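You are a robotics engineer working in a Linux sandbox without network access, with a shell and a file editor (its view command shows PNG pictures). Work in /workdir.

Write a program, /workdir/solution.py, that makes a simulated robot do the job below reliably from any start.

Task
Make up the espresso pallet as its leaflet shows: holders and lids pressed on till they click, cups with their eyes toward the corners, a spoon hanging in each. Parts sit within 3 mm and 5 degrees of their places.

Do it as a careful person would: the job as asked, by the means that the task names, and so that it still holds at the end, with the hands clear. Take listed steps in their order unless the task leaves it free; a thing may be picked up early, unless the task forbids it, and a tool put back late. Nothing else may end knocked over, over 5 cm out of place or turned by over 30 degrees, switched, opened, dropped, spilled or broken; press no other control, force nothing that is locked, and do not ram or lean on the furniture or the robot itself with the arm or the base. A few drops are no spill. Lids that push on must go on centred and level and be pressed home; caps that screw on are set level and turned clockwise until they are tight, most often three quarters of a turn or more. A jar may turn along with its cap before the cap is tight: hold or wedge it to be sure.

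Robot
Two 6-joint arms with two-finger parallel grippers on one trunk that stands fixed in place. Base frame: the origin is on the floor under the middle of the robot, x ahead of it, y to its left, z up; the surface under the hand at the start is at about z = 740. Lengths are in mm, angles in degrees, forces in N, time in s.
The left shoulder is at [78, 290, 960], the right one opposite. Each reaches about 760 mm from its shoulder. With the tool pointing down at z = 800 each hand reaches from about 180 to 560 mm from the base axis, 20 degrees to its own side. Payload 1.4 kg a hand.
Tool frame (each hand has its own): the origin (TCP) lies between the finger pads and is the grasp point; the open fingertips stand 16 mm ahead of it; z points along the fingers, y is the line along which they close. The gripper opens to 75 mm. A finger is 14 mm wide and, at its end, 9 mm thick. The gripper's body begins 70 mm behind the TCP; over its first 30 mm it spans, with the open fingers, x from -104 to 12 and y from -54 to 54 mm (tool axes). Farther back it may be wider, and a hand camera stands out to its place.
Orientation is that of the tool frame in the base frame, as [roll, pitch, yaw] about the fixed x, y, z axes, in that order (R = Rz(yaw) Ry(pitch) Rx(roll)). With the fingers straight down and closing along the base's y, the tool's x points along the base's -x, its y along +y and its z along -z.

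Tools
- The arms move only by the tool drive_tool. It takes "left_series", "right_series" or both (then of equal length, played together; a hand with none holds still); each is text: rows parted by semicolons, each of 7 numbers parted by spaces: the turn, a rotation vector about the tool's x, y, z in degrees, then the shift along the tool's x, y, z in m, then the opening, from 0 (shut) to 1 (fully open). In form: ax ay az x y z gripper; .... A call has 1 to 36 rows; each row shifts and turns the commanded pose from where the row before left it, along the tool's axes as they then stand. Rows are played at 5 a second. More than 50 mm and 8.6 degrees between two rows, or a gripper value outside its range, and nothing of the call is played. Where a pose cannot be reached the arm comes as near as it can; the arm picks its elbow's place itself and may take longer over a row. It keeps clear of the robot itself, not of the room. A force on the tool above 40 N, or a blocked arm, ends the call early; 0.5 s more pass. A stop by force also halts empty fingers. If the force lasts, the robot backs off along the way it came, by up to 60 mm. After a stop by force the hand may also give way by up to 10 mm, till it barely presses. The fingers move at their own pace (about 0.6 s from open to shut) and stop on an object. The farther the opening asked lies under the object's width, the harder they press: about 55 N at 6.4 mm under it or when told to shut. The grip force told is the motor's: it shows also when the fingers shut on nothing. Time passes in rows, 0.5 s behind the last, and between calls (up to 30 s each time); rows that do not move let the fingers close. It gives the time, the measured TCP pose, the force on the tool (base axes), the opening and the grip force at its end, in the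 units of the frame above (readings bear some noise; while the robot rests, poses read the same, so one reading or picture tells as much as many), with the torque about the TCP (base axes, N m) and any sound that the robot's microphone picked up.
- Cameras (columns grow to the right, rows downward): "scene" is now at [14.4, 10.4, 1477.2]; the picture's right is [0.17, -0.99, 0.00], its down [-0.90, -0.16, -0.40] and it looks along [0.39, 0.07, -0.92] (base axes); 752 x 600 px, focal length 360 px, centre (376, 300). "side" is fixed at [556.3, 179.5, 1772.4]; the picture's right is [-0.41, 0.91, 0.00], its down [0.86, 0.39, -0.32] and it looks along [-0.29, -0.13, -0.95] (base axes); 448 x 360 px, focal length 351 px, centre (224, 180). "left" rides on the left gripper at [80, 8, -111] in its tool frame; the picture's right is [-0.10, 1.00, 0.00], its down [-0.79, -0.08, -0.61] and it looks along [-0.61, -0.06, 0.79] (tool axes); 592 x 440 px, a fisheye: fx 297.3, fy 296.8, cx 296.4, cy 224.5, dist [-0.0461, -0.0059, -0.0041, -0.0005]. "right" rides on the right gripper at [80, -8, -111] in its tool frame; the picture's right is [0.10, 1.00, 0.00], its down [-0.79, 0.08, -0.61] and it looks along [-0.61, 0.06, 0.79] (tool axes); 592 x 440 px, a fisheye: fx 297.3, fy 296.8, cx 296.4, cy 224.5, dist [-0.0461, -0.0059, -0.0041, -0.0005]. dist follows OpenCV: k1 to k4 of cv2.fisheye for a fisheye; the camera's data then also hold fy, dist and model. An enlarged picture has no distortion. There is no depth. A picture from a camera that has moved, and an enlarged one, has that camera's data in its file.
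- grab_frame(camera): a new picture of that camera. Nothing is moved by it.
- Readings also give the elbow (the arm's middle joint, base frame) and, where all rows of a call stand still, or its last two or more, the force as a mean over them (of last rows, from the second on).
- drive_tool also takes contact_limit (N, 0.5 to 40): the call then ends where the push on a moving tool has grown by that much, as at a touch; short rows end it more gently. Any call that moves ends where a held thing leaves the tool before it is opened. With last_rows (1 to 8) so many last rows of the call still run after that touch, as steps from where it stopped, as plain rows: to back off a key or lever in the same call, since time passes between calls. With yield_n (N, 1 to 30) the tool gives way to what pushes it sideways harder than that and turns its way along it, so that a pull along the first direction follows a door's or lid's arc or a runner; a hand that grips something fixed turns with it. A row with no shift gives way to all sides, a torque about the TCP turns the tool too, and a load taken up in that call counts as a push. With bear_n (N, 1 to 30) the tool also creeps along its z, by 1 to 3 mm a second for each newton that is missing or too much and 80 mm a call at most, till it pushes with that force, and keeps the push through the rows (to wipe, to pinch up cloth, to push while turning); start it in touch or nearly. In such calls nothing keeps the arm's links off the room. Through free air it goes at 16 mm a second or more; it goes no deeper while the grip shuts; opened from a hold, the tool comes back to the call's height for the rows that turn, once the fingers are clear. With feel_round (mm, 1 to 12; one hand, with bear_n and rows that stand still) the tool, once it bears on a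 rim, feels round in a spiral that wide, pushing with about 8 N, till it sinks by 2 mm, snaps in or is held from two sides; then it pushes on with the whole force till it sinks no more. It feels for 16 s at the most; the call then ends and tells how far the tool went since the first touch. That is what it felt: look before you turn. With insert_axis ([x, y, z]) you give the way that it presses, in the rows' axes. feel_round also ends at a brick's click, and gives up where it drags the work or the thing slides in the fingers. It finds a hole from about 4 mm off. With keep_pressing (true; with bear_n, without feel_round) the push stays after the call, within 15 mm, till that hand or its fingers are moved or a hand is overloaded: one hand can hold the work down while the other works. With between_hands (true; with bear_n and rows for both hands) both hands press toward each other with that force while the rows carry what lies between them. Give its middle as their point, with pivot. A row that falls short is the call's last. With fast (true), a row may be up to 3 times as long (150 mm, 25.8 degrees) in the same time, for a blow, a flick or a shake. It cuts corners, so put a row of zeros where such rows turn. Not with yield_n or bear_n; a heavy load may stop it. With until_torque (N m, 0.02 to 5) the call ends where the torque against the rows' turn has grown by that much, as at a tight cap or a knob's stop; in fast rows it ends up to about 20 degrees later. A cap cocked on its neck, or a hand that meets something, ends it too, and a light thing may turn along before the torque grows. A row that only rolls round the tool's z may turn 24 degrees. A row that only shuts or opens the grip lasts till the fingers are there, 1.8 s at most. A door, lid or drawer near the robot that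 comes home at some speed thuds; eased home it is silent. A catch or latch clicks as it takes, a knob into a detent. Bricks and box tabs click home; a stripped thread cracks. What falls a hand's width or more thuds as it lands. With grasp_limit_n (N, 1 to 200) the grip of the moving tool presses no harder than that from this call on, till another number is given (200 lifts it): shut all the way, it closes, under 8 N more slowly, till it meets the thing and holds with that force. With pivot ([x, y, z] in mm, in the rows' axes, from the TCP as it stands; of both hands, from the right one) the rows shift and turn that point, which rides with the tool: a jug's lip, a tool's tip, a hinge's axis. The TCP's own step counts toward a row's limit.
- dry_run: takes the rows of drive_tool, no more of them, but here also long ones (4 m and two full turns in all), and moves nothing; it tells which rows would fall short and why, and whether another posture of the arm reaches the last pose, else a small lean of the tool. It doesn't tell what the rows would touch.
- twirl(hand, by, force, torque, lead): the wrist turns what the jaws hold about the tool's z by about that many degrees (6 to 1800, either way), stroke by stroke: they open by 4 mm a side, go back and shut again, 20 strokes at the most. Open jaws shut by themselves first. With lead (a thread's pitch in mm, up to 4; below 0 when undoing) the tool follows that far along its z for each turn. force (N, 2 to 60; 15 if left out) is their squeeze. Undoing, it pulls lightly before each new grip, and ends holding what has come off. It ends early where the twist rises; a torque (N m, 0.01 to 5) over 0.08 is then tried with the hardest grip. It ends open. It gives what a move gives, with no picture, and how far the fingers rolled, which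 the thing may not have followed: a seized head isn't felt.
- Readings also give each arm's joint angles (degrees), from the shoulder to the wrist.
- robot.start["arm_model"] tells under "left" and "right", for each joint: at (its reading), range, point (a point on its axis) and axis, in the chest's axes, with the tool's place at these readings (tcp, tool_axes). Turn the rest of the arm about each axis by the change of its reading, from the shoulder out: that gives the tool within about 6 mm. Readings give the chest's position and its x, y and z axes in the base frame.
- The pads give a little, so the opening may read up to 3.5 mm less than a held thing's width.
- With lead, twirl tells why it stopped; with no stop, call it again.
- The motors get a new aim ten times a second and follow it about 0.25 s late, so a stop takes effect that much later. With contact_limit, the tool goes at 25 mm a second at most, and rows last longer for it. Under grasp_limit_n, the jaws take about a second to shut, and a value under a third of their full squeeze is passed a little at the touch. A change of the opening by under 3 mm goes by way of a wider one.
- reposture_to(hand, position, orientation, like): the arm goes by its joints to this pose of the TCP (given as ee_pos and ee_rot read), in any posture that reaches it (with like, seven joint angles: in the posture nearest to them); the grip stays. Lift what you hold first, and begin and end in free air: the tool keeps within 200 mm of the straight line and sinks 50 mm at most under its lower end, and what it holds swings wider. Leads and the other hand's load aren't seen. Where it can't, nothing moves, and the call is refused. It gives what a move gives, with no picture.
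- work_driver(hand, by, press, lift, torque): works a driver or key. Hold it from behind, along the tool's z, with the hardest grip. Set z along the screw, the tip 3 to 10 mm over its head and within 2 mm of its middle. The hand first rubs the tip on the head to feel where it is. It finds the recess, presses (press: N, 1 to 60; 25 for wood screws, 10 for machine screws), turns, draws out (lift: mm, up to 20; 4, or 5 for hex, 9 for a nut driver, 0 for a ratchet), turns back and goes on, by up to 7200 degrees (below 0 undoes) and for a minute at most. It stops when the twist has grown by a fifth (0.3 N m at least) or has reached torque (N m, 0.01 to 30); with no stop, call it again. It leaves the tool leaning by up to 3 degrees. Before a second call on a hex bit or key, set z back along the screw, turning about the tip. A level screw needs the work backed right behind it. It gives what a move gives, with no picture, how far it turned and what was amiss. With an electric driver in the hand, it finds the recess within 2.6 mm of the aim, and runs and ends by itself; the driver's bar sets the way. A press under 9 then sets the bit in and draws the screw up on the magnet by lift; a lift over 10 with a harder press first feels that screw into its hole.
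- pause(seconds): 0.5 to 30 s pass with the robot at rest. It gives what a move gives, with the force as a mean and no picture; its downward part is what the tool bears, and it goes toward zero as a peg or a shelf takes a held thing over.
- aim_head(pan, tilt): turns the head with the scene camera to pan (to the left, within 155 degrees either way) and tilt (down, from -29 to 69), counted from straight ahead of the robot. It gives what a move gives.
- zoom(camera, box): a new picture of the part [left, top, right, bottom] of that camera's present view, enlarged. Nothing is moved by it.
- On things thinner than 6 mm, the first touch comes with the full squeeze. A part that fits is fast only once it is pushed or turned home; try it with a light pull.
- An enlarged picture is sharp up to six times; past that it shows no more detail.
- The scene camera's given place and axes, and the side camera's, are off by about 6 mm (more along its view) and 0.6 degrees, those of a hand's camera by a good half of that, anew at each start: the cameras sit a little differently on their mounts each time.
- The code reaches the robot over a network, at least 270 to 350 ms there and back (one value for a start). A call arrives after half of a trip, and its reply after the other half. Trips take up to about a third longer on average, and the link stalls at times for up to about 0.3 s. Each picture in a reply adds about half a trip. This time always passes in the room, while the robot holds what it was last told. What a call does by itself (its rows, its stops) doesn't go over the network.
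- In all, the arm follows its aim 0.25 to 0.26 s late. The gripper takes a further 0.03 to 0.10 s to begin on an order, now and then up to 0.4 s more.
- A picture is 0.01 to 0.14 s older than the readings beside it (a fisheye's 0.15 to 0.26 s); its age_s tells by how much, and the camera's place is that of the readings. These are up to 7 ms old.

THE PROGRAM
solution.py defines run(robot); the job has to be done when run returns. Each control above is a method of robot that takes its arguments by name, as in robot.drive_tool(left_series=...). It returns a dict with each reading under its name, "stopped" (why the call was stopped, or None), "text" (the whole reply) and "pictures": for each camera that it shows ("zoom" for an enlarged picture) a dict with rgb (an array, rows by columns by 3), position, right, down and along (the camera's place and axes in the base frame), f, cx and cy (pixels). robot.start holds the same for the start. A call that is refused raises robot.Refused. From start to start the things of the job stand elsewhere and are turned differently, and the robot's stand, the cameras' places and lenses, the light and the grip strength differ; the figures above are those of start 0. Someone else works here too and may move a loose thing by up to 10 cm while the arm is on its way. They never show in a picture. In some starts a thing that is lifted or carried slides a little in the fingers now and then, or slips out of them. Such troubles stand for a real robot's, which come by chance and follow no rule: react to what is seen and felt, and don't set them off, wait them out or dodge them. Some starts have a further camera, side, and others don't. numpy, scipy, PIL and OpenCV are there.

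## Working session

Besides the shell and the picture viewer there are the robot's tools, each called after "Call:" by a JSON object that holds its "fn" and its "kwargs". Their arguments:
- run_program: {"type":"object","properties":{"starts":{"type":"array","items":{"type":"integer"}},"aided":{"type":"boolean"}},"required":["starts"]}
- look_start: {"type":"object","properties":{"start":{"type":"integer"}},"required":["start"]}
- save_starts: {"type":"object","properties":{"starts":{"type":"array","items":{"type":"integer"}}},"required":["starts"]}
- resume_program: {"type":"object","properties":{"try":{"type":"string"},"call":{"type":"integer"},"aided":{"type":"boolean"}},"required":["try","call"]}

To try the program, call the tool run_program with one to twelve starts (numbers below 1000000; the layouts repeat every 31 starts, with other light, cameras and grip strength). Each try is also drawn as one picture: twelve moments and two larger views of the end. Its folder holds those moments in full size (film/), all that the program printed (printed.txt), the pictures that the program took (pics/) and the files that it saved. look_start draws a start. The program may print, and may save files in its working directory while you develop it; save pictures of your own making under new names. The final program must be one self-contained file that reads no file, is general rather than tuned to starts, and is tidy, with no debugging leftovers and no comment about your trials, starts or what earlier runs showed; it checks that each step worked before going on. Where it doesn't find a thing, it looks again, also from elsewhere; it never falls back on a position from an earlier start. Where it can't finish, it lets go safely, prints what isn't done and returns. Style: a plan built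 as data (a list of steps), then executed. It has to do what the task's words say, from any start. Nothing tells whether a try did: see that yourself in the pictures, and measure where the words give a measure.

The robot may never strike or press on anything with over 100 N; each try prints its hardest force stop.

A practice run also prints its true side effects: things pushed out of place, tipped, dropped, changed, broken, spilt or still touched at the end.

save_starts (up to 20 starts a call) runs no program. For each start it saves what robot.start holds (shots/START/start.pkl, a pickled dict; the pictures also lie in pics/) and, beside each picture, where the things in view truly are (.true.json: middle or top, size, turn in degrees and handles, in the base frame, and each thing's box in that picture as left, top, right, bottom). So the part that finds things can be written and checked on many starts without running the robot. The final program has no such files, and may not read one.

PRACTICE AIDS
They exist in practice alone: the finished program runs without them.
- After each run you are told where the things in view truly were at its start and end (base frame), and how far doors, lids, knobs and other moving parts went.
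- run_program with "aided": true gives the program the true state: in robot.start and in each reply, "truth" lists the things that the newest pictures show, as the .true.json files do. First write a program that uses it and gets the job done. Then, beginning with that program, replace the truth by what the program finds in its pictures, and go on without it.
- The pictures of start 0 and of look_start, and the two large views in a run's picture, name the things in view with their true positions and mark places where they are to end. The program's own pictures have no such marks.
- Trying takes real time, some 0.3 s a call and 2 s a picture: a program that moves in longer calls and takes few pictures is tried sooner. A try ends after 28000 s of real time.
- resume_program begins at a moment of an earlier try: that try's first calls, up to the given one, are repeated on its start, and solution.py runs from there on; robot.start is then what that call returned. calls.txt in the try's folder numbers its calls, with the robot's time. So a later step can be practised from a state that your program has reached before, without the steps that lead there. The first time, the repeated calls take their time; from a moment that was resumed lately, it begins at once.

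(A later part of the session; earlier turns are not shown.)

```bash
cd /workdir; cat src/g_plan.py; cat dev/hooks.py dev/x3.py dev/sm.sh dev/show2.py
```

```text
# ---------------------------------------------------------------- grasps and ways

HOVER = 36.0                        # the hand looks from this far over a grasp
PITCHES = (0, 8, -8, 16, -16, 24, -24, 31, 38, 45, 49, 53)
LOOKOUT = shift(x=-15, z=-115)      # the tool, from the middle of a thing that it looks over
LIFTS = {HOLDER: 30.0, CUP: 42.0, LID: 32.0, SPOON: 82.0}       # to come clear of a seat
DROPS = (8, 15, 22, 29, 46)         # a spoon is let go this far over its seat
ASTRIDE = (15.0, 27.0)              # the opening round a spoon's top: across its flat, across its edges
SAFE = 20.0                         # kept from all things on the way


def tips_at(height, heading, pitch):
    """The tool with the lower corner of its fingertips on the z axis, at that height."""
    return hand_pose((0, 0, height), heading, pitch) @ shift(-1 - 8 * math.sin(math.radians(pitch)), 0, -TIP)


@functools.cache
def grasps_of(kind):
    """The tool's poses in a part's frame that hold it between the fingertips: (cost, pose)."""
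    grasps = []
    for heading, pitch in itertools.product(range(0, 360, 180 if kind is SPOON else 15), PITCHES):
        cost, tool = abs(pitch - 4) / 14, hand_pose((0, 0, 0), heading, pitch)
        if kind is SPOON:
            grasps += [(cost + aside ** 2 / 2, tool @ shift(aside, 0, -TIP - kind.tips)) for aside in (0, -2, 2)]
        elif {CUP: abs(wrap(heading, 180)) <= 45, HOLDER: abs(wrap(heading, 90)) != 30}.get(kind, True):
            grasps.append((cost + 3 * (kind is CUP and abs(wrap(heading)) < 90), tips_at(kind.tips, heading, pitch)))
    return grasps


def lean_of(spoon, upright):
    """How far a spoon's top leans toward the x and the y of that pose."""
    return np.degrees(np.arcsin(spoon.pose[:3, 2] @ upright[:3, :2]))


def opening_for(kind):
    return min(FULL_OPENING, kind.width + (9 if kind is SPOON else 18))


def loose_opening(kind):
    return kind.width + (6 if kind is SPOON else 10)


def nearby(solids, pose):
    return [(solid, at) for solid, at in solids
            if norm(apply(at, solid.middle)[:2] - pose[:2, 3]) < solid.radius + 260]


@dataclass
class Move:
    """One arm takes a part with this grasp, and sets it at `offset` on `base`."""
    arm: Arm
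    part: Part
    grasp: np.ndarray               # the tool in the part's frame
    base: Part
    offset: np.ndarray
    drop: float = 0.0               # how far over its seat it is let go
    cost: float = 0.0

    @property
    def goal(self):
        return self.offset if self.base is None else self.base.pose @ self.offset

    def tools(self):
        """Where the tool is to take the part, and where it is to leave it."""
        return self.part.pose @ self.grasp, raised(self.goal, self.drop) @ self.grasp


def cheapest(moves):
    return min((move for move in moves if move.cost < np.inf), key=lambda move: move.cost, default=None)


class Planner:
    """Chooses arms, grasps and ways that keep clear of the bench's things."""

    def __init__(self, bench, arms):
        self.bench, self.arms = bench, arms
        self.shunned = []           # (arm, tool pose, cost) where something did not work

    def strain(self, arm, tool, lift):
        """How awkward it is to hold the tool there and to lift it; inf where it cannot."""
        room = arm.room(tool)
        if room > 4:
            room = min(room, arm.room(raised(tool, lift)) + 2)
        body = arm.body_room(tool) if room > 4 else -np.inf
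        if body < -8:
            return np.inf
        return 20 / room + max(0, 20 - body) / 8 + sum(
            cost for other, pose, cost in self.shunned if other is arm and norm(to_twist(inv(pose) @ tool)) < 12)

    @staticmethod
    def blindness(kind, base, goal, tool):
        """How ill the hand's camera shows a seat from there: at a slant, or from behind the lid."""
        pitch = math.degrees(math.asin(-tool[2, 0]))
        if base is None:
            return 0
        if kind is not SPOON:
            return max(0, pitch - 31) / 3
        if base.kind is CUP and tool[:3, 1] @ goal[:3, 1] > 0:
            return 1 + max(0, pitch) ** 2 / 60
        return 0

    def squeeze(self, kind, tool, opening, solids):
        """How tight it is for the hand there; inf where it would touch something."""
        skin = hand_skin(opening)
        if kind is SPOON:
            skin = np.r_[skin, hand_skin(kind.width)[:2 * len(FINGER_SKIN)]]
        else:
            skin[:, 2] = np.minimum(skin[:, 2], TIP - 5)
        points, near = apply(tool, skin), skin[:, 2] > -25
        gap = np.minimum(gaps(points, solids, 20.0), points[:, 2] - TABLE)
        least = min(gap[near].min() + (1.7 if kind is SPOON else 0), gap[~near].min() - 5)
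        return 8 / least if least > 2.5 else np.inf

    def grasps(self, kind, start, solids):
        """The ways to take a part that stands at `start`: (cost, arm, grasp), best first."""
        found = []
        solids = nearby(solids, start) + moved(kind.bulk[1:] if kind is CUP else [], start)
        for arm, (cost, grasp) in itertools.product(self.arms, grasps_of(kind)):
            cost += self.strain(arm, levelled(start, start[2, 3]) @ grasp, max(HOVER, LIFTS[kind]))
            if cost < np.inf and arm.room(start @ grasp) > 2:
                found.append((cost + self.squeeze(kind, start @ grasp, opening_for(kind), solids), arm, grasp))
        return sorted((item for item in found if item[0] < np.inf), key=lambda item: item[0])

    def best_move(self, part, grasps, base, offset, solids, limit=np.inf):
        """The best move of a part to a place with one of the grasps, or None."""
        kind, best = part.kind, None
        goal = offset if base is None else base.pose @ offset
        solids = nearby(solids, goal)
        for (first, arm, grasp), angle in itertools.product(grasps, range(0, 360, kind.period)):
            if first + 1 >= limit:
                break
            seated = goal @ turn(2, angle) @ grasp
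            for drop in DROPS if kind is SPOON else (0,):
                tool = raised(seated, drop)
                cost = first + self.blindness(kind, base, goal, tool) + max(0, drop - DROPS[0]) / 7
                if cost + 1 < limit:
                    cost += self.strain(arm, tool, LIFTS[kind] - drop)
                if cost + 1 < limit:
                    cost += self.squeeze(kind, tool, loose_opening(kind), solids)
                    if cost < limit:
                        limit, best = cost, Move(arm, part, grasp, base, offset @ turn(2, angle), drop, cost)
        return best

    def best_straddle(self, spoon, axis):
        """The best pose astride a hanging spoon's top, the fingers closing along that axis, as a move."""
        goal, solids, moves = spoon.base.pose @ HUNG, nearby(self.bench.obstacles(spoon), spoon.pose), []
        for arm, heading, pitch in itertools.product(self.arms, (0, 180) if axis else (90, -90), PITCHES):
            grasp = tips_at(8.5, heading, pitch)
            cost = abs(pitch - 12) / 14 + 6 * (heading == 0) + self.strain(arm, goal @ grasp, HOVER)
            if cost < np.inf:
                cost += self.squeeze(SPOON, goal @ grasp, ASTRIDE[axis], solids)
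            moves.append(Move(arm, spoon, grasp, spoon.base, HUNG, 0, cost))
        return cheapest(moves)

    def best_shove(self, handles, motion):
        """The best move that takes one of the handles through a small level motion, or None."""
        moves = [Move(arm, handle, grasp, None, motion @ handle.pose, 0,
                      cost + self.strain(arm, motion @ handle.pose @ grasp, HOVER)) for handle in handles
                 for cost, arm, grasp in self.grasps(handle.kind, handle.pose, self.bench.obstacles(handle))]
        return cheapest(moves)

    def plate_shift(self):
        """The shift that the plate needs for its cups' eyes to be clear of the robot's board, or None."""
        bench, plate = self.bench, self.bench.plate
        lack = BOARD_EDGE[0] + 50 - min((plate.pose @ corner @ EYE)[0, 3] for corner in CORNERS)
        others = [part for part in bench.parts if part.root is not plate]
        shifts = (turn(2, swing) @ shift(x=length) @ turn(2, -swing)
                  for length in np.arange(min(lack, 42), 12, -5) for swing in (0, 20, -20))
        return next((motion for motion in shifts if bench.room_for(PLATE, motion @ plate.pose, others) > 8), None)

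    def clearings(self, part):
        """Free places on the table, within easy reach."""
        bench = self.bench
        spots = grid(700, 25) + [0, 0, TABLE]
        spots = spots[(spots @ bench.table[:, :3].T + bench.table[:, 3]).max(1) < 0]
        room = gaps(spots + [0, 0, 12], bench.obstacles(part), 85.0)
        reach = np.hypot(spots[:, 0] - SHOULDER[0], abs(spots[:, 1]) - SHOULDER[1])
        awkward = abs(reach - 370) / 4 + abs(spots[:, 1]) / 20 - room
        chosen = []
        for i in np.argsort(awkward):
            if room[i] > part.kind.radius + 14 and spots[i, 0] > 260 and len(chosen) < 6 \
                    and all(norm(spots[i] - other) > 60 for other in chosen):
                chosen.append(spots[i])
        return chosen

    def rests(self, part):
        """Places where the part may be set down on its way: (base, offset)."""
        if part.kind is SPOON:
            slots = [(cup, HUNG) for cup in self.bench.all_of(CUP)]
            slots = [(rack, slot) for rack in self.bench.all_of(RACK) for slot in RACK_SLOTS] + slots
            return [(base, slot) for base, slot in slots
                    if all(apart(base.pose @ slot, spoon.pose) > 15 for spoon in self.bench.all_of(SPOON))]
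        return [(None, standing(*spot, yaw)) for spot in self.clearings(part)
                for yaw in np.arange(0, part.kind.period, 30)]

    def hardship(self, spoons, cup, solids):
        """How hard it would be to hang the spoons straight in that cup, all told."""
        moves = [self.best_move(spoon, self.grasps(SPOON, spoon.pose, solids), cup, HUNG, solids)
                 for spoon in spoons]
        return sum(move.cost if move else 100 for move in moves)

    def next_move(self, parts, base, offset):
        """The move that brings one of the parts to the place, or else nearer to it."""
        best, least, grasps = None, np.inf, {}
        for part in parts:
            solids = self.bench.obstacles(part)
            grasps[part] = self.grasps(part.kind, part.pose, solids)
            best = self.best_move(part, grasps[part], base, offset, solids, least) or best
            least = best.cost if best else least
        if least < 11 or (best and apart(best.part.pose, best.goal) < 15):
            return best
        part = min(parts, key=lambda p: grasps[p][0][0] if grasps[p] else np.inf)
        solids = self.bench.obstacles(part)
        for rest in self.rests(part):
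            move = self.best_move(part, grasps[part], *rest, solids, least - 6)
            onward = move and self.best_move(part, self.grasps(part.kind, move.goal, solids), base, offset,
                                             solids, least - move.cost - 3)
            if onward:
                best, least = move, move.cost + onward.cost + 3
            if least < 13:
                break
        return best

    def lookouts(self, arms, part, heading=None):
        """Poses high over the part, best first and each from another side: (arm, pose).

        They show a cup's eye; a spoon is seen aslant from outside, which shows its lean both ways.
        """
        cup = next((p for p in (part, part.base) if p and p.kind is CUP), None)
        hung = any(member.kind is SPOON for member in self.bench.group_of(part))
        solids, skin = nearby(self.bench.obstacles(), part.pose), hand_skin(FULL_OPENING)
        views, taken = [], []
        for arm, swing, pitch in itertools.product(arms, range(-180, 180, 15), (-10, 0, 12, 25, 40, 55)):
            facing = swing + (arm.heading if heading is None else heading)
            tool = hand_pose(part.middle, facing, pitch) @ LOOKOUT
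            tool = raised(tool, max(0, TABLE + 125 - tool[2, 3]))
            cost = abs(swing) / 70 + abs(pitch - 25 * hung) / 15 + min(apart(arm.pose, tool), 300) / 100
            if cup:
                behind = math.cos(math.radians(facing - yaw_of(cup.pose)))
                cost += max(14 * (behind + 0.6), -3 * (behind + 0.6)) if hung \
                    else max(0, behind - 0.2) * (4 + pitch / 6)
            views.append((cost + self.strain(arm, tool, 0), facing, arm, tool))
        for cost, facing, arm, tool in sorted(views, key=lambda view: view[0]):
            if cost < np.inf and all(abs(wrap(facing - other)) > 40 for other in taken) \
                    and gaps(apply(tool, skin), solids).min() > 12:
                taken.append(facing)
                yield arm, tool

    def overlook(self, arm, point, heading, pitch=0.0):
        """A pose well over all things that the arm can reach, as near as may be to the one asked for."""
        solids, skin = self.bench.obstacles(), hand_skin(FULL_OPENING)
        for lean, swing in sorted(itertools.product((0, -10, 10, 20, 30), (0, -25, 25, -50, 50)), key=norm):
            tool = standing(*point[:2], TABLE, heading + swing) @ turn(1, -lean) \
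                @ hand_pose((0, 0, point[2] - TABLE), 0, pitch)
            if self.strain(arm, tool, 0) < np.inf and gaps(apply(tool, skin), solids, 50.0).min() > 40:
                return tool
        return None

    def way(self, arm, goal):
        """Poses that lead up, across and down to the goal."""
        start, load = arm.pose, arm.load
        skin = hand_skin(max(arm.opening, arm.width))
        if load:
            skin = np.vstack([skin, apply(load.offset, load.kind.skin)])
        solids = self.bench.obstacles(load)

        def gap(pose):
            points = apply(pose, skin)
            return min(gaps(points, solids).min(), points[:, 2].min() - TABLE, arm.body_room(pose) + 5)

        ways = []
        for height in min(start[2, 3], goal[2, 3]) + np.array([0, 25, 50, 80, 110, 150, 190]):
            for inward in (0, 1):
                tops = [raised(pose, max(0, height - pose[2, 3])) for pose in (start, goal)]
                across = arm.swing(*tops)
                if inward:
                    middle = hand_pose((330, np.mean([top[1, 3] for top in tops]), height), -20 * arm.side)
                    across = arm.swing(tops[0], middle) + arm.swing(middle, tops[1])
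                least = min(gap(pose) for pose in across)
                up = [between(start, across[0], share) for share in (0.3, 0.6, 1)]
                down = [between(across[-1], goal, share) for share in (0.4, 0.7, 1)]
                for end, poses in ((start, up), (goal, down)):
                    tightest = min(gap(pose) for pose in poses)
                    if tightest < min(gap(end), SAFE) - 4:
                        least = min(least, tightest)
                ways.append((least, up + across + across[-1:] + down))
                if least >= SAFE:
                    return ways[-1][1]
        least, poses = max(ways, key=lambda item: item[0])
        if least < 4:
            raise Trouble(f'no clear way for the {arm.name} arm')
        return poses


# ---- development hooks
import pickle,time,os,traceback,builtins
np.set_printoptions(precision=1,suppress=True,linewidth=250)
TMAX=3000; LOGF=open('log.txt','w'); CALL=[0]; LAST={}; TRUTH=[[]]
def log(*a): builtins.print(f"[{CALL[0]}]",*[re.sub(r'\[ +','[',re.sub(r' +',' ',str(x))) for x in a],file=LOGF,flush=True)
def print(*a): log('!!',*a); builtins.print(f'[{CALL[0]}]',*[str(x)[:170] for x in a])
class Spy:
    def __init__(s,r): s.r=r; s.start=r.start; s.Refused=r.Refused
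    def __getattr__(s,n):
        f=getattr(s.r,n)
        def g(**k):
            if LAST.get('t',0)>TMAX or time.process_time()>1100: raise RuntimeError('dev limit')
            r=f(**k); CALL[0]+=1
            if 't' in r: LAST.update(r)
            if 'truth' in r and r.get('pictures'): TRUTH[0]=r['truth']
            odd=[l[:130] for l in r['text'].split('\n') if not re.match(r'(t|left_\w+( \w+)?|right_\w+( \w+)?|chest \w+|head pan, tilt):|\w+ joints allow|stopped in',l)]
            opts={a:b for a,b in k.items() if 'series' not in a}
            h='left' if 'left_series' in k else 'right'
            if n=='drive_tool' and (odd or opts or r['stopped'] or abs(r[h+'_ft_force'][2])>6):
                log('  drive',opts or '','F',r[h+'_ft_force'],'z',r[h+'_ee_pos'][2],'w',r[h+'_grip_width'],re.sub(r'\(\w+ hand\): ','',(r['stopped'] or '')[11:160]).split('changed by as much')[0],odd or '')
            elif 'heard' in r['text']: log('  heard',n,re.findall('heard.*',r['text']))
            if n=='dry_run': log('  dry',r['text'][:90])
            return r
        return g
FITS=[]
_fit=Picture.fit
def _f(s,model,guess,*a,**k):
    f=_fit(s,model,guess,*a,**k); FITS.append(f); return f
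Picture.fit=_f
def rel(a,b):
    t=to_twist(b@inv(a)); t[:3]=b[:3,3]-a[:3,3]; return t
def wrap_method(cls,name,fmt,nf=3):
    f=getattr(cls,name)
    def g(s,*a,**k):
        n=len(FITS); pre=fmt(s,a,k,None,True); r='EXC'
        try: r=f(s,*a,**k)
        finally:
            t=fmt(s,a,k,r,pre)
            if t: log(name,t,' '.join(f'{x.score:.2f}/{x.matched}' for x in FITS[n:][-nf:]) if nf else '')
        return r
    setattr(cls,name,g)
SEEN=[]
def _snap(s,arm,name,pre,post):
    SEEN.append((CALL[0],arm.name,name,arm.pose,arm.width,arm.mount(arm.errors),pre,post.copy(),[(p.kind.name,p.pose.copy()) for p in s.bench.parts],TRUTH[0]))
def _sight(s,a,k,r,pre):
    if pre is True: return a[1].pose.copy()
    _snap(s,a[0],a[1].kind.name,pre,a[1].pose)
    return f'{a[1].kind.name} {r} {a[1].pose[:3,3]} y{yaw_of(a[1].pose):.1f} t{tilt_of(a[1].pose):.1f} d{rel(pre,a[1].pose)[[0,1,2,5]]}'
wrap_method(Eyes,'refit',_sight)
def _load(s,a,k,r,pre):
    L=a[0].load
    if pre is True: return L.pose.copy(),L.offset.copy()
    _snap(s,a[0],'load '+L.kind.name,pre[0],L.pose)
    d=rel(pre[1],L.offset)
    return f'{L.kind.name} {r or ""} w{a[0].width} t{tilt_of(L.pose):.1f} d{d}'+(' SLID' if norm(d[:3])>2.5 or norm(d[3:])>3.5 else '')
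wrap_method(Eyes,'sight_load',_load,4)
wrap_method(Hands,'calibrate',lambda s,a,k,r,pre: 0 if pre is True else f'{len(a[0].views)} e {a[0].errors} m {a[0].mount_shift}',0)
wrap_method(Arm,'settle',lambda s,a,k,r,pre: CALL[0] if pre is True else norm(rel(a[0],s.pose)[:3])>(a[1] if len(a)>1 else 1) and f'n{CALL[0]-pre} miss {rel(a[0],s.pose)}',0)
def _foot(m): return shift(z=-SPOON_TIP) if m.part.kind is SPOON else SAME
wrap_method(Hands,'lower',lambda s,a,k,r,pre: 0 if pre is True else f'{to_twist(inv(a[0].goal@_foot(a[0]))@a[0].part.pose@_foot(a[0]))}',0)
wrap_method(Hands,'seat',lambda s,a,k,r,pre: CALL[0] if pre is True else f'{a[0].part.kind.name} {r} n{CALL[0]-pre}',0)
wrap_method(Eyes,'stays',lambda s,a,k,r,pre: 0 if pre is True else f'{a[1].kind.name} {r}',1)
wrap_method(Hands,'line_up',lambda s,a,k,r,pre: CALL[0] if pre is True else f'n{CALL[0]-pre} {a[1]} {to_twist(inv(a[0].goal@_foot(a[0]))@a[0].part.pose@_foot(a[0]))}',0)
def hp(g): return f"h{wrap(heading_of(g)):.0f} p{math.degrees(-math.asin(g[2,0])):.0f}"
wrap_method(Job,'choose',lambda s,a,k,r,pre: 0 if pre is True else (f'==== {a[0].__name__[5:]} {r.arm.name} {r.part.kind.name} {r.part.pose[:2,3]} {hp(r.grasp)} -> {r.goal[:3,3]} H{wrap(heading_of(r.tools()[1])-yaw_of(r.base.pose if r.base else SAME)):.0f} base {r.base and r.base.kind.name} drop {r.drop} cost {r.cost:.1f} t{LAST.get("t")} cpu{time.process_time():.0f}' if r and r!='EXC' else '==== None'),0)
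wrap_method(Hands,'shove',lambda s,a,k,r,pre: 0 if pre is True else f'{to_twist(a[1])[5]:.1f} fast {a[0].part.fast}',0)
_bear=Arm.bear
def _b(s,pose,force):
    _bear(s,pose,force); log('bear',force,'F',LAST[s.name+'_ft_force'],'off',rel(pose,s.pose))
Arm.bear=_b
wrap_method(Eyes,'strays',lambda s,a,k,r,pre: 0 if pre is True else f'{r:.1f}' if r!='EXC' else r,1)
wrap_method(Bench,'call_roll',lambda s,a,k,r,pre: 0 if pre is True else r is not True and f'{type(a[0]).__name__} lost {[(p.kind.name,p.pose[:2,3].round()) for p in s.things if p.lost]}')
wrap_method(Bench,'search_for',lambda s,a,k,r,pre: list(a[0]) if pre is True else f'{type(a[1]).__name__} {pre[0].kind.name} {[(p.pose[:2,3].round(),round(yaw_of(p.pose))) if not p.lost else None for p in pre]}'.replace('array',''),0)
def tru(p): return [(t['centre'],t['yaw'],t['tilt']) for t in TRUTH[0] if t['name'].endswith(p.kind.name) and norm(np.array(t['centre'][:2])-p.pose[:2,3])<40]
def _insp(s,a,k,r,pre):
    if pre is True: return 0
    p=a[0]; v=apply(inv(p.pose if p.kind is CUP or not p.base else p.base.pose@EYE),min(s.arms,key=lambda x:apart(x.pose,p.pose)).lens.pose[:3,3])
    return f'>>>> {p.kind.name} {r or ""} {to_twist(inv(p.seat)@p.offset)} az{bearing(v):.0f} {"" if p.marks_seen or p.kind is not CUP else "NOMARKS"} fast {p.fast} truth {tru(p)} {[t["yaw"] for t in TRUTH[0] if "plate" in t["name"]]}'
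wrap_method(Job,'survey',_insp,1)
wrap_method(Job,'inspect',lambda s,a,k,r,pre: 0 if pre is True else r and r!='is not in place' and f'>>>> FAULT {a[0]} {r}',0)
wrap_method(Hands,'straighten',lambda s,a,k,r,pre: (CALL[0],lean_of(a[0].part,a[0].base.pose),tru(a[0].part)) if pre is True else f'>>>> ax{a[1]} n{CALL[0]-pre[0]} from {pre[1]} {pre[2]} to {lean_of(a[0].part,a[0].base.pose)} {tru(a[0].part)} cup {tru(a[0].base)}',0)
wrap_method(Eyes,'sight_spoon',lambda s,a,k,r,pre: 0 if pre is True else a[0].opening<28 and f'{r} lean {lean_of(a[1],a[1].base.pose)} tool {apply(inv(a[1].base.pose@HUNG),apply(a[0].pose,[0,0,TIP]))} w {a[0].width} {LAST.get(a[0].name+"_gripper_force")} truth {tru(a[1])} {tru(a[1].base)}',0)
def dump(): pickle.dump(SEEN,open('seen.pkl','wb'))
KINDS={k.name:k for k in (HOLDER,CUP,LID,SPOON,RACK,PLATE,LEAFLET)}
class _P(pickle.Pickler):
    def persistent_id(s,o):
        if isinstance(o,Kind): return ('kind',o.name)
        if isinstance(o,Spy): return ('robot',0)
        if isinstance(o,type) and globals().get(o.__name__) is o: return ('class',o.__name__)
def save(J):
    with open(f'ck{CALL[0]}.pkl','wb') as f:
        for x in [a.lens for a in J.arms]+[J.bench.head.lens]: x.image=x.image[:2,:2]; x.grains={}; x.blanked=False
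        _P(f).dump(J)
def load(path,robot):
    class U(pickle.Unpickler):
        def persistent_load(s,p): return KINDS[p[1]] if p[0]=='kind' else robot if p[0]=='robot' else globals()[p[1]]
    CALL[0]=int(re.findall(r'ck(\d+)',path)[0])
    return U(open(path,'rb')).load()
_carry=Job.carry_out; _plan=make_plan; _run=run; _Job=Job; _finish=Job.finish
def _c(s,step):
    save(s); log('#### checkpoint',s.index,step); r=_carry(s,step); s.index+=1; return r
Job.carry_out=_c
def make_plan(bench,planner):
    J=JOB[0]
    if not hasattr(J,'plan'): J.plan=_plan(bench,planner); J.index=0
    return J.plan[J.index:]
JOB=[]
def _fin(s):
    _finish(s); s.bench.head.look(s.bench.plate.middle+[0,0,50],130); log('END t',LAST.get('t'),'cpu',time.process_time())
Job.finish=_fin
def _init(s,robot,_i=Job.__init__):
    JOB.append(s)
    if CK: s.__dict__.update(load(CK,robot).__dict__); s.prepare=None; del s.prepare; Job.prepare=lambda s:None
    else: _i(s,robot)
Job.__init__=_init
def run(robot):
    try: _run(Spy(robot))
    except Exception: print(traceback.format_exc()[-160:]); log(traceback.format_exc()[-900:])
    dump()
CK=os.path.exists('/workdir/dev/CK') and open('/workdir/dev/CK').read().strip()
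# ---- experiment after the job: lean the spoons, and set them upright again
T0=time.time()
def tilt_cycle(J,n):
    global FLANKING
    c=n%4; sp=J.part_at(SPOON,c)
    if sp is None: return
    axis,deg=((0,6),(0,-5),(0,6),(1,5),(0,5),(1,-5),(0,-6))[n%7]
    J.bench.level(); m=J.choose(J.planner.best_straddle,sp,axis)
    log('>>>> INDUCE',axis,deg)
    m.offset=EYE@(turn(1,deg) if axis==0 else turn(0,-deg))@shift(z=HANG); J.hands.straighten(m,axis)
    for _ in range(2):
        J.bench.level(); J.survey(sp)
        if tilt_of(inv(sp.base.pose)@sp.pose)<3.3: break
        J.bench.level(); J.straighten(sp)
_fin2=Job.finish
def _fin3(s):
    log('>>>> JOB DONE',s.faults.values(),time.time()-T0,[(t['name'][-5:],t['yaw'],t['tilt']) for t in TRUTH[0]])
    if not any(s.faults.values()):
        t1=time.time(); n=0
        try:
            while time.time()-t1<9*60 and time.time()-T0<53*60 and n<12: tilt_cycle(s,n); n+=1
        except Trouble as t: print('trouble',t)
    _fin2(s)
Job.finish=_fin3
#!/bin/bash
# summary of runs
for d in "$@"; do echo "## $d"; grep -E '====|>>>>|!!|SLID|END|seat .*False|stays .*False' /workdir/runs/$d/log.txt | sed -E 's/choose ====/==/; s/(inspect|survey) >>>>/>>/; s/ base [a-z]+//; s/ cpu[0-9]+//; s/ fast (True|False)//; s/Trouble with the//' | grep -vE '>> (holder|lid) None|== .*(holder|cup|lid) .*cost [2-5]\.' | cut -c1-175; done
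exec(open('/workdir/dev/ov.py').read())
r=sys.argv[1]; ims=[]; 
for a in sys.argv[2:]:
    s,c=a.split('/'); raw=c.endswith('r'); c=int(c.rstrip('r')); run=f'{r}_start{s}'
    ims.append(cv2.imread(run_pics(run)[c])[:,:,::-1] if raw else overlay(run,c))
mont(ims,'/tmp/m.png',3,0.95,sys.argv[2:])
```

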